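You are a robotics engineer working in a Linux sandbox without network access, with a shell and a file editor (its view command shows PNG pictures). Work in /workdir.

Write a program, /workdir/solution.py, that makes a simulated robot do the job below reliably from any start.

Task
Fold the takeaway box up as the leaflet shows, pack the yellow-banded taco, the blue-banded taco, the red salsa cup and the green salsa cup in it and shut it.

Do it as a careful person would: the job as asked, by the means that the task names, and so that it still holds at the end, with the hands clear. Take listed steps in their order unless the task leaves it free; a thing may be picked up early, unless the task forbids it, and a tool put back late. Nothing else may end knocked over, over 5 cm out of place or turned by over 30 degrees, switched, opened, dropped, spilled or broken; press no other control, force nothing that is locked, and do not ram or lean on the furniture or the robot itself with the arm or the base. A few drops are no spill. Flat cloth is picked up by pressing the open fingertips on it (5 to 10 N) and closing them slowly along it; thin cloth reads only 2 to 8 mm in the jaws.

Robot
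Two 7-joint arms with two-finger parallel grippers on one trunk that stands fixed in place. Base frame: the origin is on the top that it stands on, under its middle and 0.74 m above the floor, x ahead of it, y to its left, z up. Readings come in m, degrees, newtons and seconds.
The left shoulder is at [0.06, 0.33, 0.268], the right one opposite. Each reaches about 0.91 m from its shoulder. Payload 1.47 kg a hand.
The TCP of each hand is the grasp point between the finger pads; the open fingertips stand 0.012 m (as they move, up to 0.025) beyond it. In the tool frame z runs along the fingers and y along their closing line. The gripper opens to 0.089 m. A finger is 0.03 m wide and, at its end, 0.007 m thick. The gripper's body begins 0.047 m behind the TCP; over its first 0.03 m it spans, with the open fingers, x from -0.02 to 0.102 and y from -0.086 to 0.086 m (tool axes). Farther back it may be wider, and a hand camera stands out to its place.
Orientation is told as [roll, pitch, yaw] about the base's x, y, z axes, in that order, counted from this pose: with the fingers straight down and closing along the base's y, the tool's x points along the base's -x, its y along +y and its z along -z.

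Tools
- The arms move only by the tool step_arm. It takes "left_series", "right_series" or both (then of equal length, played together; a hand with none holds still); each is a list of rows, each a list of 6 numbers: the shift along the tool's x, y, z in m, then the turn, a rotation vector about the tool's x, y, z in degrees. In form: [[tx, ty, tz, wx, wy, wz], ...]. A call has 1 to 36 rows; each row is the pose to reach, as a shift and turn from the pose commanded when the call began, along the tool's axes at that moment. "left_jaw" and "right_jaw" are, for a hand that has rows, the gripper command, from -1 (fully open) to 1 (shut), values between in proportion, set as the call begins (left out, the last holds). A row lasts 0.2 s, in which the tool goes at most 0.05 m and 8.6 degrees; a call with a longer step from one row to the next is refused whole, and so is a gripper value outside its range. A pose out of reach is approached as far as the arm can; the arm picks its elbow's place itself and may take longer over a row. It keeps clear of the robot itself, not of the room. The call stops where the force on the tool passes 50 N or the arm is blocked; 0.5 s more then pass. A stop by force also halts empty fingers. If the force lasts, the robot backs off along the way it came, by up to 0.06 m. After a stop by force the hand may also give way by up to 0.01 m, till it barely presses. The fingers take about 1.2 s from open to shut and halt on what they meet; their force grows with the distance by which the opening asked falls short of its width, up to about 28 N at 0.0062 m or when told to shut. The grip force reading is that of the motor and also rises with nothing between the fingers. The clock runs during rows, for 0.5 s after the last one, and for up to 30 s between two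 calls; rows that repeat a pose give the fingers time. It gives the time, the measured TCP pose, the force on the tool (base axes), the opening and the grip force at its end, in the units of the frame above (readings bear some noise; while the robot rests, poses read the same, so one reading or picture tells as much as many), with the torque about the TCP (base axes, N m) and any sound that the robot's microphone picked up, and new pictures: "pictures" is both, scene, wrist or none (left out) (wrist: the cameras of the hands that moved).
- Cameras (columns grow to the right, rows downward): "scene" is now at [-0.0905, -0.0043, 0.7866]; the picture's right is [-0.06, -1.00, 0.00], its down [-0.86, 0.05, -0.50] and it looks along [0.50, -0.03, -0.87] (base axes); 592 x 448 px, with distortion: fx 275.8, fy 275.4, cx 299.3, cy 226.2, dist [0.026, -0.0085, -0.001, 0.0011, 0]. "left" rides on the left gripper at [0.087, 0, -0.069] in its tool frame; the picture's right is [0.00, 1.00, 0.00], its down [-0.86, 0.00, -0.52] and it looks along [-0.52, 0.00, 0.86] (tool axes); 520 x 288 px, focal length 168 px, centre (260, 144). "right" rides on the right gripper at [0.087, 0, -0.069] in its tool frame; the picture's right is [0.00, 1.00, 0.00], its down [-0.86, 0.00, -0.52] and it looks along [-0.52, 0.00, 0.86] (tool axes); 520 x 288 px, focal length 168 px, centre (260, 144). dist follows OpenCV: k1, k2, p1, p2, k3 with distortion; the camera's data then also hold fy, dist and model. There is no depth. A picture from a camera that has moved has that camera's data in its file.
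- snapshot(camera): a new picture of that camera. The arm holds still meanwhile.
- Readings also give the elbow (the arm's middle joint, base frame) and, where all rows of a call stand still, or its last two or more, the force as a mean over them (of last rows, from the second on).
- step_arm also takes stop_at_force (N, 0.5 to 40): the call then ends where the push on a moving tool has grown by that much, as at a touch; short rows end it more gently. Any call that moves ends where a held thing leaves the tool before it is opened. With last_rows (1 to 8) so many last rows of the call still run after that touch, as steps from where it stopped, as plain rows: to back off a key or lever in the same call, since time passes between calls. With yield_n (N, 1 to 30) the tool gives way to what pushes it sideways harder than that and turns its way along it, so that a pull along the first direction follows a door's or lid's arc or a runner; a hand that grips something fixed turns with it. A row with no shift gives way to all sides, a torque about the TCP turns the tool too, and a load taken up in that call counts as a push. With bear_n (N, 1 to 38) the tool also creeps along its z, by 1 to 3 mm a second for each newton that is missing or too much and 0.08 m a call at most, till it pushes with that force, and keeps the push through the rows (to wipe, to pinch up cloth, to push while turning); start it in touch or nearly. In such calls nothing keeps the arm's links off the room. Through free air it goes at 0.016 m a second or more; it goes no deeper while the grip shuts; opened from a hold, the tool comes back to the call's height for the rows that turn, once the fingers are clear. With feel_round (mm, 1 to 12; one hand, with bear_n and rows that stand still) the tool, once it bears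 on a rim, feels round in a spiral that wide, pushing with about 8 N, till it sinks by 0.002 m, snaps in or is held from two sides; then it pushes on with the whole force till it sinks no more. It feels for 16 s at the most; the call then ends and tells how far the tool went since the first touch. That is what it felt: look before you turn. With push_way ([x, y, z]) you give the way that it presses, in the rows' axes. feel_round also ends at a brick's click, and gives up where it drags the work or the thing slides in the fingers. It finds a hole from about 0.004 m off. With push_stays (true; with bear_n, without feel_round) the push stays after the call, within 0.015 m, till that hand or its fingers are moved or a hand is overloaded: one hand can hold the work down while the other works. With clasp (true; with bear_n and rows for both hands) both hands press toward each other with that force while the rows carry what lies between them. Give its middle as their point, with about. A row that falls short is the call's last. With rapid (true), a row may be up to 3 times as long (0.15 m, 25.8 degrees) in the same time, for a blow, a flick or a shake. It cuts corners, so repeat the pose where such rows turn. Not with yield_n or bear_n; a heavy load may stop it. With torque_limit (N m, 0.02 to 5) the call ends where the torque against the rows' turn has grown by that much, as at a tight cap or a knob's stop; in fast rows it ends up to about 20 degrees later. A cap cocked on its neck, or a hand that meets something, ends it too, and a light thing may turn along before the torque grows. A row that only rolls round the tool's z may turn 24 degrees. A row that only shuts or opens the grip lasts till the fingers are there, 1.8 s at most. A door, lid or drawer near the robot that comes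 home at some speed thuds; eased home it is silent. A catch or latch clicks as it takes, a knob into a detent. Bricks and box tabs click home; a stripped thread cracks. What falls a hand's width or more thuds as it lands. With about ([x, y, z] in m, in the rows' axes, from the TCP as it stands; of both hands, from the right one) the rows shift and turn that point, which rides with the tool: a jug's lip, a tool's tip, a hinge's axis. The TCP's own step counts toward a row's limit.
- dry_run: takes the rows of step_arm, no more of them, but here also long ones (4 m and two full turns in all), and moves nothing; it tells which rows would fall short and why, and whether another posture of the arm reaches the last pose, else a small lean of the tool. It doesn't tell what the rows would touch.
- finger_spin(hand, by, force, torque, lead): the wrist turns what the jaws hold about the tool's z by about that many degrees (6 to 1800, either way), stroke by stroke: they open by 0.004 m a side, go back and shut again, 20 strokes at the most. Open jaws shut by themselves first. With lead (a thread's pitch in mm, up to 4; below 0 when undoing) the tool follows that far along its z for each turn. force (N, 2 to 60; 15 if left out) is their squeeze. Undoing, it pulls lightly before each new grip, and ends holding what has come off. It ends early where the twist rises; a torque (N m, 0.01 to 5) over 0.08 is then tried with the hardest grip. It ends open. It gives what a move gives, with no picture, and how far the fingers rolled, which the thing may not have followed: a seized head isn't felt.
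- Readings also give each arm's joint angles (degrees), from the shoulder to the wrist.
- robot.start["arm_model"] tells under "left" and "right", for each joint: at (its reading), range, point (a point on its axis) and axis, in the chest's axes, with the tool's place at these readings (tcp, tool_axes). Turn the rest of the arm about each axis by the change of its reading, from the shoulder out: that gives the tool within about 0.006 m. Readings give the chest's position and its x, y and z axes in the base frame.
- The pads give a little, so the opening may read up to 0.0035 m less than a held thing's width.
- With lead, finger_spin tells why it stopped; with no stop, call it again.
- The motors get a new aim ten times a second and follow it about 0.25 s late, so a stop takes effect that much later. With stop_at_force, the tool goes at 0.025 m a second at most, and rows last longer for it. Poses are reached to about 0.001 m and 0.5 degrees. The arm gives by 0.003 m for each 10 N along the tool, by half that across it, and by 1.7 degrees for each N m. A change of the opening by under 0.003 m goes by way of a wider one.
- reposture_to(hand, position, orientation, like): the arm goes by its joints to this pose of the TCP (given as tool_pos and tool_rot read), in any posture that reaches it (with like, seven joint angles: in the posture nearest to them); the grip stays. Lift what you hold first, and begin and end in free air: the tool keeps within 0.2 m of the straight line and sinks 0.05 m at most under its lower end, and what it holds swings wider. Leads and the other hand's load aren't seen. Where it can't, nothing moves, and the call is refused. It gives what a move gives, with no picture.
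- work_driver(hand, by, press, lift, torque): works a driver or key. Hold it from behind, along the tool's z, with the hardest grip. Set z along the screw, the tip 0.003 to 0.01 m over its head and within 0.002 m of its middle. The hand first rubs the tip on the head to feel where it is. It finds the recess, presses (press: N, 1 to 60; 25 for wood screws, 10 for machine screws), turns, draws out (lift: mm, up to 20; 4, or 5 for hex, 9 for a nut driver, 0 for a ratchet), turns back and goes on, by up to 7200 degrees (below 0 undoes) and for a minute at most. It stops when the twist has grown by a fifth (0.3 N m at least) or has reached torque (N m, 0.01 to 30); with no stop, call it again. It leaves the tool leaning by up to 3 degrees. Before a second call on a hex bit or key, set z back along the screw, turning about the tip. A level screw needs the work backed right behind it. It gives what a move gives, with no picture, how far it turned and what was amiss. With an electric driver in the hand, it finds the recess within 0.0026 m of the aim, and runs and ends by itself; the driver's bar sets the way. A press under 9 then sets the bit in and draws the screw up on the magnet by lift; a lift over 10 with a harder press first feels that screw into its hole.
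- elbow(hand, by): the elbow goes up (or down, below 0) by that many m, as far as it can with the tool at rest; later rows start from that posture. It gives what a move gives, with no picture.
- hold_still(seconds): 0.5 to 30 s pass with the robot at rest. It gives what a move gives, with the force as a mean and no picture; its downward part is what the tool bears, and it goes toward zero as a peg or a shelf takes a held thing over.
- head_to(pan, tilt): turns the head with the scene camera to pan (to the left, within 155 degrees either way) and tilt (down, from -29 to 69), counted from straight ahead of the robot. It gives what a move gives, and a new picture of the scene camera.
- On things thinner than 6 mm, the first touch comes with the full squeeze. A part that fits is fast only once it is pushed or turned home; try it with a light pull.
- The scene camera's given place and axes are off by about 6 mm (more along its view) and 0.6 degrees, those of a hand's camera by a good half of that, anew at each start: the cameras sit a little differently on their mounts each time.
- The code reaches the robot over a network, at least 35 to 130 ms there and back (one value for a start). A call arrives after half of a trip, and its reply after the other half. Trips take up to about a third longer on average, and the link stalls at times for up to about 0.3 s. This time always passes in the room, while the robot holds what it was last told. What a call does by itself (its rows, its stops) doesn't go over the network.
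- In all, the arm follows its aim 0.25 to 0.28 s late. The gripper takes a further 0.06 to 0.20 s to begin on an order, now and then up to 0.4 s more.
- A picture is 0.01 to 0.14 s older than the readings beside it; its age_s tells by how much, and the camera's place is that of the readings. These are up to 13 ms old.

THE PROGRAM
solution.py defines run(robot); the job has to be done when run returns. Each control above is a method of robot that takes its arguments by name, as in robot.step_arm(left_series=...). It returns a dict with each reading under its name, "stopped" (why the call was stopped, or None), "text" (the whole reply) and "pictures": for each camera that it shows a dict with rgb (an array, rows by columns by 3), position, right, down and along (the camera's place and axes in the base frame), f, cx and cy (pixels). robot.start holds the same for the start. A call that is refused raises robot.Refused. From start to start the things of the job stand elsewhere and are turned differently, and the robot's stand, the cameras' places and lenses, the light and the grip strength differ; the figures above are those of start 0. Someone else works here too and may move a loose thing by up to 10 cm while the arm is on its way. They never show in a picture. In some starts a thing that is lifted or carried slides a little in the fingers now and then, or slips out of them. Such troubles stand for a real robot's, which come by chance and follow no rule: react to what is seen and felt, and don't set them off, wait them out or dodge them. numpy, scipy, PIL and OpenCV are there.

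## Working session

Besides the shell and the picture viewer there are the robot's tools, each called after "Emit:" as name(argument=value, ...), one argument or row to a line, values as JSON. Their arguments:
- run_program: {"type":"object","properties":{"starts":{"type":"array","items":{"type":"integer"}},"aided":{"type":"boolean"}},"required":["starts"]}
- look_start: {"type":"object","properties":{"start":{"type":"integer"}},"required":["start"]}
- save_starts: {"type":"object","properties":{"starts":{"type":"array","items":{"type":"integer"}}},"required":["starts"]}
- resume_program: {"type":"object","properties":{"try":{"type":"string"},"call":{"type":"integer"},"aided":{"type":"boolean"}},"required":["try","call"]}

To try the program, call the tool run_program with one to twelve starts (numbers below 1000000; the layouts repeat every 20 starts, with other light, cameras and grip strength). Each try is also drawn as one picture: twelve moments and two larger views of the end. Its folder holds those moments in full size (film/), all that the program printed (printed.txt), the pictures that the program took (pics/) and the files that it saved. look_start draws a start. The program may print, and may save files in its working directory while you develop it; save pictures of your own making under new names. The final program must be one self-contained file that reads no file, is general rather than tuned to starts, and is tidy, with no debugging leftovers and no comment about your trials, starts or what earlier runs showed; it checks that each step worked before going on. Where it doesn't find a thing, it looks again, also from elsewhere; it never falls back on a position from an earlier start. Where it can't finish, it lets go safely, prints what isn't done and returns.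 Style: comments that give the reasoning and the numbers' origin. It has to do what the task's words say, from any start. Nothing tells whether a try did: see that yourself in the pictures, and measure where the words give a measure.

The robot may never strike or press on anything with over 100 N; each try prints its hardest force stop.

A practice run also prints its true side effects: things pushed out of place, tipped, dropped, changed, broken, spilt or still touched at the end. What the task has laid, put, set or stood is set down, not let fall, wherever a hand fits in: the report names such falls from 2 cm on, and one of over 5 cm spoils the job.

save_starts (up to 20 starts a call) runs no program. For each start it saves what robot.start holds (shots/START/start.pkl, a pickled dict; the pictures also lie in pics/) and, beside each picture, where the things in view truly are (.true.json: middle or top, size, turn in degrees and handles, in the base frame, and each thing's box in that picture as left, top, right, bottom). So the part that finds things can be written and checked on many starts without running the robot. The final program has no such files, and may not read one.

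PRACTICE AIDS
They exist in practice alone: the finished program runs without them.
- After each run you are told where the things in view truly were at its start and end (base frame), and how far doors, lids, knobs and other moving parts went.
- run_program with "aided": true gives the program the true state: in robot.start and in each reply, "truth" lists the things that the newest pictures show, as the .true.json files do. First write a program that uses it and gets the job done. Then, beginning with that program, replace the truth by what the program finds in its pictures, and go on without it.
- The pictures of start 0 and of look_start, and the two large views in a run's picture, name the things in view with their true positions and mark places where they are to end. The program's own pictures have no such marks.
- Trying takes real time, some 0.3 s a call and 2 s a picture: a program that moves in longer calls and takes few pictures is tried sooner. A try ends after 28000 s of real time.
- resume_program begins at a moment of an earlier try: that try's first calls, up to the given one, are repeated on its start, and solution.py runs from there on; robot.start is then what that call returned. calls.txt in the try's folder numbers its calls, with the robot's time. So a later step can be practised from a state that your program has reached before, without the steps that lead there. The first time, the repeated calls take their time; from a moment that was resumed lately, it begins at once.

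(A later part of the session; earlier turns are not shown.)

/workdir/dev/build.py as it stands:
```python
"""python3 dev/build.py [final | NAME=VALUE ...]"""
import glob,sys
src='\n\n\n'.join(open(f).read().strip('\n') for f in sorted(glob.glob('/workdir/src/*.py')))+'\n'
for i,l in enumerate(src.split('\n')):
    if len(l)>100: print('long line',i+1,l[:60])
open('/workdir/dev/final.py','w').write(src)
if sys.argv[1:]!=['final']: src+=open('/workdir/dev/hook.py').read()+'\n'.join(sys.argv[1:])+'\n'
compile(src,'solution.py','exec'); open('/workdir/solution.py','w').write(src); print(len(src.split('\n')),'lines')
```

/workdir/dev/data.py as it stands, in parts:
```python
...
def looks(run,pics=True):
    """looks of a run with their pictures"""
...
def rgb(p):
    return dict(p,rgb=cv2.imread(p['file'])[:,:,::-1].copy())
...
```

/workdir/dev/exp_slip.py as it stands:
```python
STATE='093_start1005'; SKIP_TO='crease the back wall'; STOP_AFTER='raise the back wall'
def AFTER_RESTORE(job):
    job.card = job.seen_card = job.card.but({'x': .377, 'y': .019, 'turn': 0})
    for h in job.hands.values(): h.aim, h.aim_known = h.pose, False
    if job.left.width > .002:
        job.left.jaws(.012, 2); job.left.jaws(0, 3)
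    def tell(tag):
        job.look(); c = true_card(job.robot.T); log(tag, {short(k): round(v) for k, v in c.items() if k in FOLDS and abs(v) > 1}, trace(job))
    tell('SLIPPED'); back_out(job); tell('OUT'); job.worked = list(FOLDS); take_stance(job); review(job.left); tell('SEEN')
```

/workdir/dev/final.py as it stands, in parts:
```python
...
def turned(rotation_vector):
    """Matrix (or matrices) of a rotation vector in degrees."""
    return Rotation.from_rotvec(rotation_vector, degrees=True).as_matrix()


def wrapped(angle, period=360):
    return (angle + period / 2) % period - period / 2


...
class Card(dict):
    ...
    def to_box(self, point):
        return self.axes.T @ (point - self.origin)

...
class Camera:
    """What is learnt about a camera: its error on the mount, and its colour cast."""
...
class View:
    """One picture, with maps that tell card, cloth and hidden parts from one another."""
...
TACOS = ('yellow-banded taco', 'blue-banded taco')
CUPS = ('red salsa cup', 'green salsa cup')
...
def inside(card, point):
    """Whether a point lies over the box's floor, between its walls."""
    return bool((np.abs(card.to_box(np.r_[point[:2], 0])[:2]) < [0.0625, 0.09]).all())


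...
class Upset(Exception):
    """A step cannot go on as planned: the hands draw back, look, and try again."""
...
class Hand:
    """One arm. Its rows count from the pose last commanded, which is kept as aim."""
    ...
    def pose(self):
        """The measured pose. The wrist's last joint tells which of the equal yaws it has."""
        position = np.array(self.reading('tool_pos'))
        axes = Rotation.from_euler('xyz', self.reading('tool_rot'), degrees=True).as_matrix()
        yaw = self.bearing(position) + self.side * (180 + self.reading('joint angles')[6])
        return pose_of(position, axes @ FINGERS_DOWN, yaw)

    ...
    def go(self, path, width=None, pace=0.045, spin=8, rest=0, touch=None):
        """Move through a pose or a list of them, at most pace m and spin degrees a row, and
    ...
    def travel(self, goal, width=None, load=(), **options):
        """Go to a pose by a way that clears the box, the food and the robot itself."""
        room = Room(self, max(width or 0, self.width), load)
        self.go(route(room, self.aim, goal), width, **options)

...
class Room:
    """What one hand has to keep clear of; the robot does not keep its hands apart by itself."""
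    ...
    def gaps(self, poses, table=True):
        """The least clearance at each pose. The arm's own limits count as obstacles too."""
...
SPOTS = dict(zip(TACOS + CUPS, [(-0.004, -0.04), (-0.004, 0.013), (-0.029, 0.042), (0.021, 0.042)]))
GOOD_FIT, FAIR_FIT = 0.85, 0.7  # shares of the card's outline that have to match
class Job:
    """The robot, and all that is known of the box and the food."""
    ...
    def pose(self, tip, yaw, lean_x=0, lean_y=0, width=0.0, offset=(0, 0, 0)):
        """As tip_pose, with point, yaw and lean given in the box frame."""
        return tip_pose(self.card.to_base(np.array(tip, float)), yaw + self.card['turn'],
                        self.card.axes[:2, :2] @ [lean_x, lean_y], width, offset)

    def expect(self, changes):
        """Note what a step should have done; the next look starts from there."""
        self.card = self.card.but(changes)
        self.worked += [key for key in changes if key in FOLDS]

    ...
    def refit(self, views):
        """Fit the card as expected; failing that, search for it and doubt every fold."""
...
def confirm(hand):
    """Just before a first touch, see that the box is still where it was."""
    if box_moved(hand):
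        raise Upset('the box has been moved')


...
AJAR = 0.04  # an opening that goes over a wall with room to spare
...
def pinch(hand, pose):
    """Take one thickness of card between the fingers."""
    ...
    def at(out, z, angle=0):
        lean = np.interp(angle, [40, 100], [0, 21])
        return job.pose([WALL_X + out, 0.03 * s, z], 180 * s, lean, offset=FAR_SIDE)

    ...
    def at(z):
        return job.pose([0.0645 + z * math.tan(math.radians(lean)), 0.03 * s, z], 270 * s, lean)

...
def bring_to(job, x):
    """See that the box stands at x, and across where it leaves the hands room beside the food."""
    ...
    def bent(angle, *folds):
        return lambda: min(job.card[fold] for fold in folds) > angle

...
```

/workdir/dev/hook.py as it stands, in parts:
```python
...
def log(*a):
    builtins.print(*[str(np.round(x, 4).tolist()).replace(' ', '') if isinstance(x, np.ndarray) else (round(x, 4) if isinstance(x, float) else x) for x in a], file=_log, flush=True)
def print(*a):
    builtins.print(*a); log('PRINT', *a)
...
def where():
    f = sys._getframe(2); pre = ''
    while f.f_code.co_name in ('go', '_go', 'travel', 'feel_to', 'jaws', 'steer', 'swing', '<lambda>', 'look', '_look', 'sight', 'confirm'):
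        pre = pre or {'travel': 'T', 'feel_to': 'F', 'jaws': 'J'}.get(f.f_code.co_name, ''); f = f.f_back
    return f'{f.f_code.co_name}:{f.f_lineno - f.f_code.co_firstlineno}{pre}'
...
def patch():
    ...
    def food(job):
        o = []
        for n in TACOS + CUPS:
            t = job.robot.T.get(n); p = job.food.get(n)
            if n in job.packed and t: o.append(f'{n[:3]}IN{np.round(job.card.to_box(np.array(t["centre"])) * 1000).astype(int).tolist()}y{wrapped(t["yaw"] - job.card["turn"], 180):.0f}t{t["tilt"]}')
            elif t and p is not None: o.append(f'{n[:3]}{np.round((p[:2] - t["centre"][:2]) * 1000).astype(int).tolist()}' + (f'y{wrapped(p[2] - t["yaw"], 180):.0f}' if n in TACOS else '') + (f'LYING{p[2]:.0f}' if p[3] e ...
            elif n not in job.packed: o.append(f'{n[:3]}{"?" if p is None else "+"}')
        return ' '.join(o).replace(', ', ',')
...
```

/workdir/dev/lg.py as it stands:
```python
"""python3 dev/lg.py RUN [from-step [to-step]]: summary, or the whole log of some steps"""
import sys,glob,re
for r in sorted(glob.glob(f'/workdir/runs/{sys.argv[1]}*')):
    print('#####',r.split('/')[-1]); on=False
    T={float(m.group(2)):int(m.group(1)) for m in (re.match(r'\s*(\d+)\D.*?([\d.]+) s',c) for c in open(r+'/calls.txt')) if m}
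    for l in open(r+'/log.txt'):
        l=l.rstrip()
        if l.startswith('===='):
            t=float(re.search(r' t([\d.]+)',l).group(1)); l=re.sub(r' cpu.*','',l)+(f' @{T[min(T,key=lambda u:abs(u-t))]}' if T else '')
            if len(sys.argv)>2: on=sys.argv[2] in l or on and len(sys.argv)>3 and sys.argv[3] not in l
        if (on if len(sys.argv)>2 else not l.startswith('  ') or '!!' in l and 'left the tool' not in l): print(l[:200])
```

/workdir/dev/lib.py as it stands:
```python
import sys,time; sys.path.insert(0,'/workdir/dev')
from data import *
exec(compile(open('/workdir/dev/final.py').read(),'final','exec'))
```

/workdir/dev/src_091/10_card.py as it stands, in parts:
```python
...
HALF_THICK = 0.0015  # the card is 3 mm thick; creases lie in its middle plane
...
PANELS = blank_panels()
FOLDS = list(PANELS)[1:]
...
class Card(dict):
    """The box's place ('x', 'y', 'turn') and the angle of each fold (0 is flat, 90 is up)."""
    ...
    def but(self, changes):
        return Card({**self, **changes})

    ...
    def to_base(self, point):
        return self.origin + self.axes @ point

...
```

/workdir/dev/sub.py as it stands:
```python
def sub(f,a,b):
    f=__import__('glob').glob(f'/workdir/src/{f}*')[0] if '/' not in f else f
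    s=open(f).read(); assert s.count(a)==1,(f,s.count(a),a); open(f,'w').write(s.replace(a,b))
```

```bash
cd /workdir; sed -n '/^class Card/,$p' src/10_card.py; grep -n "^FOLDS" -A3 src/10_card.py; sed -n '/^def fit_outline/,/^def table_edge/p' src/20_vision.py
```

```text
class Card(dict):
    """The box's place ('x', 'y', 'turn') and the angle of each fold (0 is flat, 90 is up)."""

    def __init__(self, values=()):
        super().__init__(dict.fromkeys(['x', 'y', 'turn'] + FOLDS, 0.0))
        self.update(values)

    def but(self, changes):
        return Card({**self, **changes})

    @property
    def origin(self):
        return np.array([self['x'], self['y'], 0.0])

    @property
    def axes(self):
        return turned([0, 0, self['turn']])

    def to_box(self, point):
        return self.axes.T @ (point - self.origin)

    def to_base(self, point):
        return self.origin + self.axes @ point

    def frames(self):
        """For each panel the rotation and shift that take its flat outline to the base frame."""
        bends = turned([np.array([PANELS[n][2][1], -PANELS[n][2][0], 0]) * self[n] for n in FOLDS])
        frames = {'floor': (self.axes, self.origin + [0, 0, HALF_THICK])}
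        for name, bend in zip(FOLDS, bends):
            rotation, shift = frames[PANELS[name][0]]
            crease = np.r_[PANELS[name][1], 0] / 1000
            frames[name] = (rotation @ bend, shift + rotation @ (crease - bend @ crease))
        return frames

    def faces(self, between=None):
        """Both faces of every panel (or of those whose plane parts two points), as polygons."""
        return [(OUTLINES[name] + [0, 0, z]) @ rotation.T + shift
                for name, (rotation, shift) in self.frames().items()
                if between is None or np.prod((between - shift) @ rotation[:, 2]) < 0
                for z in (-HALF_THICK, HALF_THICK)]

    def cloud(self):
        """Points all over the card, in the base frame."""
        return np.vstack([FACES[n] @ rotation.T + shift
                          for n, (rotation, shift) in self.frames().items()])


43:FOLDS = list(PANELS)[1:]
44-OUTLINES = {name: np.c_[panel[3], np.zeros(len(panel[3]))] / 1000
45-            for name, panel in PANELS.items()}
46-
def fit_outline(views, card, doubt, cameras=(), reaches=(10, 7, 5, 3, 3, 2)):
    """Gauss-Newton fit of the model's silhouette to the card's edges in all views.

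    doubt gives the values that are free, each with how far it may be off. The errors of the
    given cameras are fitted along with them. Returns the card, and the share of its outline
    in sight that has an edge within 1.5 pixels.
    """
    card, keys = Card(card), list(doubt)
    spread = np.concatenate([[doubt[k] for k in keys]] + [c.doubt for c in cameras])
    prior = np.concatenate([[card[k] for k in keys]] + [np.zeros(6) for c in cameras])
    values = np.concatenate([[card[k] for k in keys]] + [c.error for c in cameras])

    def apply(values):
        card.update(zip(keys, values))
        for camera, error in zip(cameras, values[len(keys):].reshape(-1, 6)):
            camera.error = error

    def misses(values, matches):
        apply(values)
        frames, out = card.frames(), []
        rotations, shifts = (np.array(part) for part in zip(*frames.values()))
        for view, panel, flats, targets, normals in matches:
            points = np.einsum('nij,nj->ni', rotations[panel], flats) + shifts[panel]
            out.append(((view.project(points) - targets) * normals).sum(1))
        return np.concatenate(out)

    agreed = 0.0
    for reach in reaches:
        matches, in_sight = [], 0
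        for view in views:
            names, flats, pixels, normals = outline_marks(view, card)
            if len(names):
                offsets, shown = find_edges(view, pixels, normals, reach)
                found = np.isfinite(offsets)
                panel = np.array([list(PANELS).index(name) for name in names])
                targets = pixels + normals * offsets[:, None]
                matches.append((view, *(a[found] for a in (panel, flats, targets, normals))))
                in_sight += (shown | found).sum()
        if in_sight < 50:
            return card, 0.0
        miss = misses(values, matches)
        slopes = np.array([misses(values + nudge, matches) - miss
                           for nudge in np.diag(spread * 0.01)]).T / 0.01
        change = np.zeros(len(values))
        for _ in range(4):
            # Neighbouring marks share their errors, so each counts as good to 2 pixels only.
            weights = 0.25 / (1 + ((miss + slopes @ change) / (0.35 * reach)) ** 2)
            change = -np.linalg.solve((slopes.T * weights) @ slopes + np.eye(len(values)),
                                      slopes.T @ (weights * miss) + (values - prior) / spread)
        values = values + change * spread
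        agreed = (np.abs(misses(values, matches)) < 1.5).sum() / in_sight
    return card, agreed


def scan(views, card, key, values):
    """The card with one fold set to the value that covers best; a far one must do better."""
    scores = [cover(views, card.but({key: v})) - 1.5 * abs(v - card[key]) for v in values]
    return card.but({key: values[int(np.argmax(scores))]})


def grid(middle, spans, steps):
    """All combinations of values round a middle, as rows."""
    lines = [m + np.arange(-round(r / s), round(r / s) + 1) * s
             for m, r, s in zip(middle, spans, steps)]
    return np.stack(np.meshgrid(*lines), -1).reshape(-1, len(lines))


def placed(points, places):
    """The points (rows) put at each of the places (rows of x, y, turn)."""
    rotations = turned(np.outer(places[:, 2], [0, 0, 1]))
    return points @ rotations.transpose(0, 2, 1) + (places * [1, 1, 0])[:, None]


def search(views, card, shift, turn):
    """The card moved, by up to shift and turn, to where most of it lies on card pixels."""
    points = card.but({'x': 0, 'y': 0, 'turn': 0}).cloud()[::17]
    best = [card['x'], card['y'], card['turn']]
    for spans, steps in (((shift, shift, turn), (0.015, 0.015, 7.5)),
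                         ((0.012, 0.012, 6), (0.004, 0.004, 2))):
        places = grid(best, spans, steps)
        scores = [sum(sample(v.card, v.project(placed(points, part))).sum(1) for v in views)
                  for part in np.array_split(places, len(places) // 1000 + 1)]
        best = places[np.concatenate(scores).argmax()]
    return card.but(dict(zip(('x', 'y', 'turn'), best)))


def track(views, card, worked, loose):
    """Fit the card. Worked folds may be anywhere, loose ones near their last angle."""
    for key in worked:
        card = scan(views, card, key, np.arange(-60, 125, 6))
    doubt = {key: 8 if key in worked else 2 for key in FOLDS if key in loose or key in worked}
    return fit_outline(views, card, {'x': 0.02, 'y': 0.02, 'turn': 6, **doubt})


def learn_cast(views, points):
    """Measure each camera's colour cast, and sort the pixels anew.

    At least a quarter of the points have to lie on the blank. It is the reddest large thing on
    the table, so its tint is found as the peak nearest to the reddest quarter.
    """
    for camera in {view.camera for view in views}:
        tints = np.vstack([sample(np.dstack([v.red, v.warm, v.light]), v.project(points[None]))[0]
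                           for v in views if v.camera is camera])
        tints = tints[tints[:, 2] > 0.5, :2]
        if len(tints) > 200:
            peak = tints[tints[:, 0] >= np.percentile(tints[:, 0], 75)]
            for _ in range(6):
                peak = tints[np.linalg.norm(tints - np.median(peak, 0), axis=1) < 0.1]
            camera.cast += np.median(peak, 0) - CARD_TINT
    for view in views:
        view.sort_pixels()


def table_edge(views, card):
```

```bash
cd /workdir; grep -n "'back'" src/10_card.py | head -3; grep -h -A400 "==== crease the back" runs/08[5-9]*/log.txt runs/091*/log.txt | awk '/==== crease the right rim/{print last} /^REVIEW/{last=$0}' | grep -o " back=[0-9]*" | sort | uniq -c; python3 - <<'E'
import sys; sys.path.insert(0,'dev')
from sub import sub
sub('10', '''    """The box's place ('x', 'y', 'turn') and the angle of each fold (0 is flat, 90 is up)."""
''', '''    """The box's place ('x', 'y', 'turn') and the angle of each fold (0 is flat, 90 is up).

    'rocked' is 1 if the blank rests on its lid, with the floor held up by the back crease.
    """
''')
sub('10', "['x', 'y', 'turn'] + FOLDS", "['x', 'y', 'turn', 'rocked'] + FOLDS")
sub('10', """        frames = {'floor': (self.axes, self.origin + [0, 0, HALF_THICK])}
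""", """        rock = turned([0, -self['back'] * self['rocked'], 0])
        hinge = np.r_[PANELS['back'][1], 0] / 1000
        frames = {'floor': (self.axes @ rock,
                            self.to_base(hinge - rock @ hinge + [0, 0, HALF_THICK]))}
""")
sub('50', """        for guess in (self.card, self.seen_card):
""", """        guesses = [self.card, self.seen_card]
        if self.card['back'] < STEADY_LID:
            guesses.append(self.card.but({'rocked': 1 - self.card['rocked'], 'back': 18}))
        for guess in guesses:
""")
sub('50', """GOOD_FIT, FAIR_FIT = 0.85, 0.7  # shares of the card's outline that have to match
""", """GOOD_FIT, FAIR_FIT = 0.85, 0.7  # shares of the card's outline that have to match
STEADY_LID = 26  # a lid that stands lower than this is heavy enough to rock the blank back
""")
sub('60', """    the sweep has made it about 40 degrees.
    \"\"\"
    bring_to(job, max(job.edge - 0.028, 0.372))  # the rising lid has to pass the head's post
""", """    the sweep has made it 30 to 40 degrees. If the handle slips out, the floor may stay tilted.
    \"\"\"
    tilt = job.card['back'] * job.card['rocked']
    if tilt < 5:
        bring_to(job, max(job.edge - 0.028, 0.372))  # the rising lid has to pass the head's post
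""")
sub('60', """    hand.travel(at(0, 0.09), AJAR, rest=2)
    confirm(hand)
    pinch(hand, at(0))
""", """    hand.travel(at(tilt, 0.09), AJAR, rest=2)
    confirm(hand)
    pinch(hand, at(tilt))
""")
sub('60', "hand.go([at(a) for a in range(6, 61, 6)], rest=12)", "hand.go([at(a) for a in np.linspace(tilt, 60, 11)[1:]], rest=12)")
sub('60', "job.expect({'back': 21})", "job.expect({'back': 21, 'rocked': 0})")
sub('90', """    yield 'crease the back wall', bent(14, 'back'), partial(crease_back, job)
""", """    yield ('crease the back wall', lambda: job.card['back'] > STEADY_LID and not job.card['rocked'],
           partial(crease_back, job))
""")
E
python3 dev/build.py "$(cat dev/exp_slip.py)"; cat > /tmp/t.py <<'E'
import sys; sys.path.insert(0,'/workdir/dev')
from lib import *
class J: pass
for l in looks('096_start1005')[-2:]:
    V=[]
    for c,p in l['pics'].items():
        cam=Camera(0,0); cam.error,cam.cast=l['cams'][c]; V.append(View(cam,rgb(p)))
    j=J(); j.card=j.seen_card=Card(l['card']); j.locked=[]; j.worked=list(FOLDS); t=time.time()
    c,a=Job.refit(j,V); print(l['kind'],round(a,2),{k:round(float(v),3 if k in 'xy' else 0) for k,v in c.items() if abs(v)>2 or k in('x','y','rocked')},round(time.time()-t,1))
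E
python3 /tmp/t.py
```

```text
18:        'back': ('floor', (-64, 0), (-1, 0), both([(-64, 95), (-122.5, 95)])),
19:        'lid': ('back', (-122.5, 0), (-1, 0), both([(-122.5, 86.5), (-245.5, 86.5)])),
30:        'back ear': ('back', [(-67, 95), (-69, 154), (-103, 154), (-117.6, 129), (-120.5, 95)]),
      1  back=22
      1  back=31
      7  back=32
     11  back=33
     10  back=34
      3  back=35
      3  back=36
2197 lines
review:6 0.98 {'x': 0.374, 'y': 0.02, 'rocked': 1.0, 'front': 84.0, 'back': 24.0, 'left rim': 5.0, 'left inner': -6.0, 'left front ear': -28.0, 'right front ear': -28.0} 12.1
review:6 0.98 {'x': 0.375, 'y': 0.02, 'rocked': 1.0, 'front': 85.0, 'back': 23.0, 'left rim': -4.0, 'left inner': 3.0, 'left front ear': -28.0, 'right inner': 3.0, 'right front ear': -27.0} 11.8
```

```bash
cd /workdir; sed -i "s/STOP_AFTER='raise the back wall'/STOP_AFTER='crease the right rim'/" dev/exp_slip.py; python3 dev/build.py "$(cat dev/exp_slip.py)"
```

```text
2197 lines
```

Emit:
resume_program(
  try="093_start1005",
  call=87,
  aided=true,
)

```text
start 1005: the program ran to its end; ended at 336 s after 74 calls; force stops 0; side effects: none; picture: runs/097_start1005/film.png
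truly, at the start (base frame, m): takeaway box middle [0.25, 0.051, 0.002], turned 86.0 degrees; yellow-banded taco middle [0.077, -0.144, 0.014], turned 110.0 degrees; takeaway box inside top [0.246, 0.051, 0.003], turned 86.0 degrees; blue-banded taco middle [0.208, -0.247, 0.014], turned -72.0 degrees; red salsa cup middle [0.276, 0.365, 0.015], turned 160.0 degrees; green salsa cup middle [0.314, 0.476, 0.015], turned 38.0 degrees; takeaway box left front ear middle [0.333, -0.079, 0.002], turned to -0.0 degrees (shut 90.0, open 0.0); takeaway box front wall middle [0.343, 0.044, 0.002], turned to 0.0 degrees (shut 90.0, open 0.0); takeaway box left outer wall middle [0.241, -0.076, 0.002], turned to 0.0 degrees (shut 90.0, open 0.0); takeaway box left wall top middle [0.238, -0.108, 0.002], turned to 0.0 degrees (shut 90.0, open 0.0); takeaway box left inner wall middle [0.236, -0.14, 0.002], turned to 0.0 degrees (shut 90.0, open 0.0); takeaway box right front ear middle [0.351, 0.167, 0.002], turned to -0.0 degrees (shut 90.0, open 0.0); takeaway box left back ear middle [0.15, -0.065, 0.002], turned to 0.0 degrees (shut 90.0, open 0.0); takeaway box right outer wall middle [0.26, 0.178, 0.002], turned to 0.0 degrees (shut 90.0, open 0.0); takeaway box back wall middle [0.157, 0.058, 0.002], turned to -0.0 degrees (shut 90.0, open 0.0); takeaway box right wall top middle [0.262, 0.21, 0.002], turned to 0.0 degrees (shut 90.0, open 0.0)
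truly, at the end (base frame, m): takeaway box middle [0.376, 0.021, 0.002], turned 90.0 degrees; yellow-banded taco middle [0.077, -0.144, 0.014], turned 110.0 degrees; takeaway box inside top [0.372, 0.021, 0.003], turned 90.0 degrees; blue-banded taco middle [0.208, -0.247, 0.014], turned -72.0 degrees; red salsa cup middle [0.276, 0.365, 0.015], turned 160.0 degrees; green salsa cup middle [0.314, 0.476, 0.015], turned 38.0 degrees; takeaway box left front ear middle [0.453, -0.1, 0.029], turned to -27.6 degrees (shut 90.0, open 0.0); takeaway box right front ear middle [0.454, 0.141, 0.029], turned to -27.6 degrees (shut 90.0, open 0.0); takeaway box left inner wall middle [0.376, -0.158, 0.029], turned to 1.4 degrees (shut 90.0, open 0.0); takeaway box left wall top middle [0.376, -0.138, 0.004], turned to 50.5 degrees (shut 90.0, open 0.0); takeaway box right wall top middle [0.377, 0.181, 0.002], turned to -0.0 degrees (shut 90.0, open 0.0); takeaway box left outer wall middle [0.376, -0.107, 0.002], turned to 0.0 degrees (shut 90.0, open 0.0); takeaway box right outer wall middle [0.377, 0.148, 0.002], turned to 0.4 degrees (shut 90.0, open 0.0); takeaway box right inner wall middle [0.377, 0.212, 0.002], turned to -0.0 degrees (shut 90.0, open 0.0); takeaway box front wall middle [0.44, 0.021, 0.03], turned to 90.5 degrees (shut 90.0, open 0.0); takeaway box left back ear middle [0.288, -0.102, 0.017], turned to 0.1 degrees (shut 90.0, open 0.0)
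truly, parts that move: takeaway box left front ear turns from 90 (shut) to 0 (open) degrees: -0 at the start, -27.7 to -0 on the way, -27.6 at the end; takeaway box front wall turns from 90 (shut) to 0 (open) degrees: 0 at the start, 0 to 98.8 on the way, 90.5 at the end; takeaway box left outer wall turns from 90 (shut) to 0 (open) degrees: 0 at the start, 0 to 1.2 on the way, 0 at the end; takeaway box left wall top turns from 90 (shut) to 0 (open) degrees: 0 at the start, 0 to 94.7 on the way, 50.5 at the end; takeaway box left inner wall turns from 90 (shut) to 0 (open) degrees: 0 at the start, 0 to 10.4 on the way, 1.4 at the end; takeaway box right front ear turns from 90 (shut) to 0 (open) degrees: -0 at the start, -27.7 to -0 on the way, -27.6 at the end; takeaway box left back ear turns from 90 (shut) to 0 (open) degrees: 0 at the start, 0 to 0.1 on the way, 0.1 at the end; takeaway box right outer wall turns from 90 (shut) to 0 (open) degrees: 0 at the start, 0 to 0.6 on the way, 0.4 at the end
```

Emit:
resume_program(
  try="093_start1005",
  call=101,
  aided=true,
)

```text
start 1005: the program ran to its end; ended at 337 s after 76 calls; force stops 0; side effects: none; picture: runs/098_start1005/film.png
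truly, at the start (base frame, m): takeaway box middle [0.25, 0.051, 0.002], turned 86.0 degrees; yellow-banded taco middle [0.077, -0.144, 0.014], turned 110.0 degrees; takeaway box inside top [0.246, 0.051, 0.003], turned 86.0 degrees; blue-banded taco middle [0.208, -0.247, 0.014], turned -72.0 degrees; red salsa cup middle [0.276, 0.365, 0.015], turned 160.0 degrees; green salsa cup middle [0.314, 0.476, 0.015], turned 38.0 degrees; takeaway box left front ear middle [0.333, -0.079, 0.002], turned to -0.0 degrees (shut 90.0, open 0.0); takeaway box front wall middle [0.343, 0.044, 0.002], turned to 0.0 degrees (shut 90.0, open 0.0); takeaway box left outer wall middle [0.241, -0.076, 0.002], turned to 0.0 degrees (shut 90.0, open 0.0); takeaway box left wall top middle [0.238, -0.108, 0.002], turned to 0.0 degrees (shut 90.0, open 0.0); takeaway box left inner wall middle [0.236, -0.14, 0.002], turned to 0.0 degrees (shut 90.0, open 0.0); takeaway box right front ear middle [0.351, 0.167, 0.002], turned to -0.0 degrees (shut 90.0, open 0.0); takeaway box left back ear middle [0.15, -0.065, 0.002], turned to 0.0 degrees (shut 90.0, open 0.0); takeaway box right outer wall middle [0.26, 0.178, 0.002], turned to 0.0 degrees (shut 90.0, open 0.0); takeaway box back wall middle [0.157, 0.058, 0.002], turned to -0.0 degrees (shut 90.0, open 0.0); takeaway box right wall top middle [0.262, 0.21, 0.002], turned to 0.0 degrees (shut 90.0, open 0.0)
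truly, at the end (base frame, m): takeaway box middle [0.38, 0.02, 0.002], turned 88.0 degrees; yellow-banded taco middle [0.077, -0.144, 0.014], turned 110.0 degrees; takeaway box inside top [0.376, 0.02, 0.003], turned 88.0 degrees; blue-banded taco middle [0.208, -0.247, 0.014], turned -72.0 degrees; red salsa cup middle [0.276, 0.365, 0.015], turned 160.0 degrees; green salsa cup middle [0.314, 0.476, 0.015], turned 38.0 degrees; takeaway box left front ear middle [0.453, -0.102, 0.029], turned to -27.6 degrees (shut 90.0, open 0.0); takeaway box right front ear middle [0.46, 0.138, 0.029], turned to -27.6 degrees (shut 90.0, open 0.0); takeaway box left inner wall middle [0.375, -0.157, 0.03], turned to 1.4 degrees (shut 90.0, open 0.0); takeaway box right wall top middle [0.384, 0.18, 0.002], turned to -0.0 degrees (shut 90.0, open 0.0); takeaway box left wall top middle [0.375, -0.138, 0.004], turned to 51.8 degrees (shut 90.0, open 0.0); takeaway box right outer wall middle [0.384, 0.148, 0.002], turned to 0.3 degrees (shut 90.0, open 0.0); takeaway box right inner wall middle [0.385, 0.212, 0.002], turned to -0.0 degrees (shut 90.0, open 0.0); takeaway box left outer wall middle [0.376, -0.107, 0.002], turned to -0.0 degrees (shut 90.0, open 0.0); takeaway box front wall middle [0.444, 0.018, 0.03], turned to 90.7 degrees (shut 90.0, open 0.0); takeaway box right back ear middle [0.296, 0.146, 0.017], turned to 0.1 degrees (shut 90.0, open 0.0)
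truly, parts that move: takeaway box left front ear turns from 90 (shut) to 0 (open) degrees: -0 at the start, -27.7 to -0 on the way, -27.6 at the end; takeaway box front wall turns from 90 (shut) to 0 (open) degrees: 0 at the start, 0 to 98.2 on the way, 90.7 at the end; takeaway box left outer wall turns from 90 (shut) to 0 (open) degrees: 0 at the start, 0 to 1.4 on the way, -0 at the end; takeaway box left wall top turns from 90 (shut) to 0 (open) degrees: 0 at the start, 0 to 97 on the way, 51.8 at the end; takeaway box left inner wall turns from 90 (shut) to 0 (open) degrees: 0 at the start, 0 to 10.4 on the way, 1.4 at the end; takeaway box right front ear turns from 90 (shut) to 0 (open) degrees: -0 at the start, -27.7 to -0 on the way, -27.6 at the end; takeaway box left back ear turns from 90 (shut) to 0 (open) degrees: 0 at the start, 0 to 0.5 on the way, 0.5 at the end; takeaway box right outer wall turns from 90 (shut) to 0 (open) degrees: 0 at the start, 0 to 0.4 on the way, 0.3 at the end
```

```bash
cd /workdir; python3 dev/lg.py 097; python3 dev/lg.py 098; for r in 097 098; do python3 dev/lg.py $r "crease the back" "right rim" | grep -E "pinch|hold_down|crease_back" | cut -c1-140; done
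```

```text
##### 097_start1005
RESTORE /workdir/runs/093_start1005/state.pkl 68.3705 crease the back wall
SLIPPED {'back': 23, 'front': 84, 'LFE': -28, 'RFE': -28} box[-6, 2, 27]
OUT {'front': 84, 'back': 23, 'LFE': -28} box[-7, 1, 27]
REVIEW t208.2 at[0.375,0.021,-0] err[4.7,0.7,-0.3] fit0.99 front=84 back=23 LFE=-28 RFE=-28
SEEN {'LFE': -28, 'RFE': -28, 'front': 84} box[-5, -1, 27]
==== crease the back wall t208.2 @106
REVIEW t289.4 at[0.375,0.021,-1] err[-0.5,1.2,-0.3] fit0.97 front=89 back=33 LFE=-27 RFE=-27
==== crease the right rim t289.4 @138
REVIEW t335.6 at[0.376,0.021,-0] err[-0.0,0.4,-0.3] fit0.96 front=91 back=33 LFE=-28 RR=54 RFE=-27
END cpu33 real167
##### 098_start1005
RESTORE /workdir/runs/093_start1005/state.pkl 87.0259 crease the back wall
SLIPPED {'front': 90, 'LFE': -28, 'back': 21, 'RFE': -28} box[1, 3, 2]
OUT {'front': 90, 'LFE': -28, 'RFE': -28, 'back': 21} box[1, 3, 2]
REVIEW t219.3 at[0.377,0.023,-1] err[-0.7,1.1,-0.0] fit0.96 front=90 back=22 LR=-6/-0 LI=5/-0 LFE=-28 RFE=-27
SEEN {'LFE': -28, 'RFE': -28, 'front': 90} box[1, -1, 2]
==== crease the back wall t219.3 @122
REVIEW t290.6 at[0.378,0.022,-1] err[-0.3,0.5,-0.3] fit0.97 front=91 back=34 LR=-6/-0 LI=5/-0 LFE=-28 RFE=-27
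==== crease the right rim t290.6 @154
REVIEW t336.5 at[0.379,0.021,-2] err[-0.7,0.8,-0.0] fit0.94 front=91 back=34 LR=-6/-0 LI=6/-0 LFE=-28 RR=55 RFE=-27
END cpu22 real166
  crease_back:21T t227 L[37,45,141] e[-1,0,1] F[0,0,0] w40.0 g0
  pinch:2F t232 L[51,44,78] e[2,-1,2] F[-1,0,0] w40.0 g0
  pinch:3J t234 L[51,44,77] e[2,-1,2] F[0,0,0] w2.8 g19
  crease_back:24T t240 R[-97,-51,43] e[3,-1,-1] F[0,0,0] w0.1 g18
  hold_down:9F t242 R[-97,-49,10] e[3,1,-2] F[0,0,0] w0.1 g18
  hold_down:10 t244 R[-99,-51,7] e[2,1,4] F[0,0,10] w0.1 g16
  hold_down:20 t245 R[-99,-51,7] e[3,1,6] F[0,0,14] w0.1 g16
  crease_back:26 t250 L[-9,46,135] e[1,1,1] F[3,-4,1] w3.3 g20 R[-99,-51,7] e[2,1,6] F[-2,1,15] w0.1 g16
  crease_back:27 t252 L[54,46,68] e[1,1,-1] F[2,-1,1] w3.3 g19 R[-99,-51,7] e[2,1,6] F[-2,1,14] w0.1 g16
  crease_back:29 t256 L[65,45,27] e[1,0,2] F[0,-2,2] w2.7 g19
  crease_back:33 t273 R[-247,-117,99] e[-1,0,0] F[0,-1,1] w0.1 g18
  crease_back:36J t274 L[65,45,26] e[1,0,1] F[0,0,0] w39.9 g0
  crease_back:37 t276 L[67,46,99] e[2,1,-1] F[0,0,0] w39.9 g0
  crease_back:21T t228 L[64,45,91] e[-1,0,1] F[0,0,0] w39.4 g0
  pinch:2F t232 L[63,47,26] e[-1,2,0] F[0,-1,0] w39.4 g0
  pinch:3J t234 L[63,47,26] e[-1,2,1] F[0,0,0] w2.7 g19
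  crease_back:24T t240 R[-99,-48,45] e[1,2,1] F[0,0,0] w0.0 g18
  hold_down:9F t242 R[-98,-49,14] e[2,0,2] F[1,1,2] w0.0 g18
  hold_down:10 t244 R[-100,-51,7] e[1,1,4] F[2,0,7] w0.0 g16
  hold_down:20 t245 R[-100,-51,7] e[1,1,8] F[-3,0,22] w0.0 g16
  hold_down:20 t246 R[-100,-51,7] e[2,1,6] F[2,1,14] w0.0 g16
  crease_back:26 t251 L[-9,46,134] e[1,1,0] F[2,3,-1] w2.7 g19 R[-100,-51,7] e[2,1,6] F[2,0,15] w0.0 g16
  crease_back:27 t253 L[52,45,70] e[-1,0,1] F[0,0,0] w3.4 g19 R[-100,-51,7] e[2,1,6] F[0,-1,15] w0.0 g16
  crease_back:29 t258 L[65,44,25] e[0,-1,0] F[-1,-1,1] w3.0 g19
  crease_back:33 t274 R[-247,-116,99] e[-1,0,1] F[-1,0,0] w0.0 g17
  crease_back:36J t276 L[65,45,24] e[0,0,-1] F[0,0,0] w40.1 g0
  crease_back:37 t277 L[64,43,98] e[0,-2,-3] F[0,0,0] w40.1 g0
```

```bash
cd /workdir; python3 - <<'E'
import re
for s in (1007,1010):
    C=[l.split() for l in open(f'runs/092_start{s}/calls.txt')]
    C=[(int(c[0]),float(c[1]),c[3]) for c in C if c[0].isdigit()]
    i0=[i for i,c in enumerate(C) if c[2]=='dry_run'][0]
    print(s,' '.join(f"{c[0]}:{ {'step_arm':'','snapshot':'S','dry_run':'D','reposture_to':'R'}.get(c[2],'H')}{c[1]-C[i0+k-1][1]:.1f}" for k,c in enumerate(C[i0:i0+62])))
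E
for r in runs/08[5-9]* runs/091*; do grep -B7 -m3 "PRINT While trying to pack.*left the tool" $r/log.txt | grep -E "pick_up|put_in|put_aside|left the tool'|!!" | cut -c1-95 | tail -4; done | head -50
```

```text
1007 330:D2.1 331:4.7 332:S0.1 333:3.5 334:S0.1 335:1.0 336:2.3 337:2.2 338:1.7 339:6.2 340:1.0 341:2.3 342:R0.9 343:2.4 344:R1.1 345:3.5 346:R0.9 347:R0.9 348:3.4 349:3.5 350:S0.1 351:S0.2 352:S0.2 353:4.0 354:3.5 355:S0.1 356:S0.1 357:D1.3 358:2.9 359:S0.1 360:3.5 361:S0.1 362:1.0 363:2.3 364:2.2 365:1.7 366:5.3 367:1.1 368:2.3 369:R0.8 370:2.5 371:R0.9 372:3.4 373:R0.9 374:R0.9 375:3.4 376:3.5 377:S0.1 378:S0.2 379:S0.1 380:3.7 381:D2.1 382:2.6 383:S0.2 384:3.4 385:S0.2 386:1.0 387:2.3 388:2.0 389:1.6 390:5.2 391:S0.1
1010 330:D0.3 331:2.2 332:S0.2 333:3.4 334:S0.2 335:D2.2 336:1.8 337:S0.2 338:3.5 339:S0.1 340:1.1 341:2.2 342:2.1 343:1.6 344:6.0 345:S0.2 346:S0.2 347:1.5 348:1.0 349:2.3 350:R0.9 351:2.5 352:R1.2 353:3.7 354:R1.0 355:R0.9 356:3.5 357:3.5 358:S0.2 359:S0.2 360:S0.2 361:3.9 362:3.5 363:S0.3 364:S0.1 365:4.0 366:2.7 367:4.5 368:2.0 369:1.1 370:3.5 371:2.5 372:1.7 373:S0.2 374:S0.2 375:S0.2 376:3.0 377:D0.3 378:2.6 379:S0.2 380:3.4 381:S0.2 382:1.0 383:2.3 384:2.2 385:1.7 386:5.0 387:S0.2 388:S0.2 389:3.2 390:3.0 391:1.8
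  pick_up:12J t805 R[-21,-321,5] e[-2,3,1] F[0,0,0] w38.3 g5 
  pick_up:15 t806 R[-22,-324,24] e[-2,0,0] F[0,0,-1] w38.3 g5 
   !! step_arm ['stopped in row 10 (right hand): the held thing left the tool; the commanded po
  put_in:10T t811 R[-19,-243,31] e[0,0,0] F[0,0,0] w35.8 g0 
  pick_up:12J t767 R[-62,-384,8] e[-1,0,0] F[0,0,0] w38.0 g5 
  pick_up:15 t769 R[-61,-384,27] e[0,0,0] F[0,0,-1] w38.0 g5 
   !! step_arm ['stopped in row 10 (right hand): the held thing left the tool; the commanded po
  put_in:10T t774 R[-21,-218,33] e[0,0,0] F[0,0,0] w35.4 g0 
  pick_up:12J t742 R[-60,-384,6] e[0,0,-1] F[0,0,0] w37.7 g7 
  pick_up:15 t744 R[-60,-383,26] e[0,0,0] F[0,0,-1] w37.7 g8 
   !! step_arm ['stopped in row 9 (right hand): the held thing left the tool; the commanded pos
  put_in:10T t749 R[-21,-233,33] e[0,0,0] F[1,-1,0] w35.3 g0 
  pick_up:15 t796 R[-36,-312,26] e[0,1,-1] F[0,0,-1] w37.6 g8 
  put_in:10T t800 R[-22,-159,27] e[-1,1,1] F[0,0,-1] w37.6 g8 
   !! step_arm ['stopped in row 8 (right hand): the held thing left the tool; the commanded pos
  put_in:12 t803 R[-14,-73,82] e[0,0,0] F[0,-1,1] w35.8 g0 
```

```bash
cd /workdir; sed -n 326,352p runs/091_start308/log.txt | cut -c1-170; cat runs/091_start308/printed.txt; ls runs/091_start308/pics | grep png | awk -F_ '$1>440 && $1<475' | tr '\n' ' '
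```

```text
  pick_up:15 t796 R[-36,-312,26] e[0,1,-1] F[0,0,-1] w37.6 g8 
  put_in:10T t800 R[-22,-159,27] e[-1,1,1] F[0,0,-1] w37.6 g8 
   !! step_arm ['stopped in row 8 (right hand): the held thing left the tool; the commanded pose is now the measured one']
  put_in:12 t803 R[-14,-73,82] e[0,0,0] F[0,-1,1] w35.8 g0 
  move_food:17 t804 R[-13,-74,143] e[1,-2,0] F[0,0,0] w35.8 g0 
PRINT While trying to pack the blue-banded taco: stopped in row 8 (right hand): the held thing left the tool; the commanded pose is now the measured one.
  stand_by:3T t806 R[64,-280,236] e[0,-1,0] F[0,0,0] w35.8 g0 
  stand_by:6J t809 R[64,-279,248] e[0,0,0] F[0,0,0] w88.5 g0 
  stand_by:3T t813 L[58,281,247] e[0,0,0] F[0,0,0] w88.6 g0 
  stand_by:3T t818 L[59,151,180] e[0,0,0] F[0,0,0] w88.6 g0 
  stand_by:3T t821 R[61,-150,179] e[0,0,-1] F[0,1,0] w88.5 g0 
REVIEW t821.1 at[0.339,-0.001,-1] err[-0.1,-0.6,-0.2] fit0.95 front=90 back=85 LO=90 LR=89 LI=91/87 LFE=90 LBE=90 RO=90 RR=89 RI=91 RFE=90 RBE=90
  joints [10,-6,7,130,22,69,51] [9,-6,7,130,22,68,51]
FOOD yelIN[-1,-41,17]y1t0 blu[-1,1]y-1 red[0,-2] gre[1,-2]
  stand_by:3T t825 L[56,230,181] e[-2,0,1] F[0,0,0] w88.6 g0 
  go_over:28 t828 R[-23,-158,101] e[0,1,1] F[0,0,0] w62.6 g0 
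GRASP blu [0.316,-0.159,-1.0,0.0] [-1.0,12.0,0.0,0.0]
SIGHT blu [-1.0,-2.0,-1.0,0.0,0.0]
  close_in:26F t831 R[-21,-160,46] e[1,2,1] F[0,0,0] w62.6 g0 
SIGHT blu [-1.0,-2.0,-1.0,0.0,0.0]
  close_in:23 t832 R[-22,-162,45] e[2,1,1] F[0,0,0] w62.6 g0 
  close_in:24F t834 R[-23,-161,9] e[1,2,0] F[0,0,-1] w62.6 g0 
  pick_up:12J t836 R[-23,-161,6] e[1,2,0] F[0,0,0] w37.5 g8 
  pick_up:15 t838 R[-24,-163,26] e[0,0,1] F[0,0,-1] w37.5 g8 
  put_in:10T t843 R[-22,-160,27] e[-1,0,1] F[0,0,-1] w37.5 g8 
  put_in:12 t847 R[-7,12,83] e[-1,-1,1] F[0,1,-1] w37.5 g8 
  set_down:4F t850 R[-5,14,25] e[-1,-1,0] F[0,0,0] w37.5 g8 
While trying to pack the yellow-banded taco: stopped in row 11 (right hand): the held thing left the tool; the commanded pose is now the measured one.
While trying to pack the blue-banded taco: stopped in row 8 (right hand): the held thing left the tool; the commanded pose is now the measured one.
The box is folded, packed and shut.
441_right.png 444_scene.png 445_left.png 446_right.png 449_right.png 450_scene.png 455_right.png 458_scene.png 459_left.png 460_right.png 464_left.png 466_left.png 472_left.png 473_scene.png 
```

```bash
cd /workdir; python3 - <<'E'
import sys; sys.path.insert(0,'dev')
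from sub import sub
sub('90', """    job.left.pinching = job.right.pinching = False
""", """    at_card = [hand for hand in job.hands.values() if hand.pinching]
    job.left.pinching = job.right.pinching = False
""")
sub('90', "        if Room(hand, hand.width).gaps(pose[None])[0] < 0.02:", "        if hand in at_card or Room(hand, hand.width).gaps(pose[None])[0] < 0.02:")
sub('50', """        if len(self.locked) == 2 and np.abs(spot - SPOTS[name]).max() < 0.014 and not askew:
""", """        off = spot - SPOTS[name]
        if name in TACOS:
            off[1] -= np.clip(off[1], -0.024, 0)  # it is to be slid that way in any case
        if len(self.locked) == 2 and np.abs(off).max() < 0.014 and not askew:
""")
E
cat > dev/exp_drop.py <<'E'
_g = Hand.go; DONE = set(); RNG = []
def _drop(s, path, *a, **kw):
    f = sys._getframe(1)
    if f.f_code.co_name == 'put_in' and len(path) == 3:
        if not RNG: RNG.append(np.random.default_rng(int(abs(s.job.robot.start['left_tool_pos'][0]) * 1e4))); RNG.append([(TACOS + CUPS)[i] for i in (RNG[0].integers(2), 2 + RNG[0].integers(2))])
        name = f.f_locals['name']
        if name in RNG[1] and name not in DONE:
            DONE.add(name); share = RNG[0].uniform(.45, .9)
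            _g(s, [path[0], path[1], path[1] + (path[2] - path[1]) * share], pace=.03)
            w = s.width; _g(s, s.aim, w + .006, rest=2); _g(s, s.aim, w - .002, rest=3)
            log('DROP', name[:3], s.job.card.to_box(s.aim[:3])); raise Upset('TEST slip')
    return _g(s, path, *a, **kw)
Hand.go = _drop
E
python3 - <<'E'
s=open('/workdir/dev/hook.py').read()
s=s.replace("('go', '_go', 'travel',","('go', '_go', '_drop', 'travel',")
s=s.replace("""            elif t and p is not None: o.append(f'{n[:3]}{np""","""            elif t and inside(job.card, np.array(t['centre'])): o.append(f'{n[:3]}LOOSE{np.round(job.card.to_box(np.array(t["centre"])) * 1000).astype(int).tolist()}y{wrapped(t["yaw"] - job.card["turn"], 180):.0f}t{t["tilt"]}' + ('?' if p is None else f'seen{np.round((p[:2] - t["centre"][:2]) * 1000).astype(int).tolist()}/{p[3]:.0f}'))
            elif t and p is not None: o.append(f'{n[:3]}{np""")
open('/workdir/dev/hook.py','w').write(s)
E
python3 dev/build.py "$(cat dev/exp_drop.py)"
```

```text
2206 lines
```

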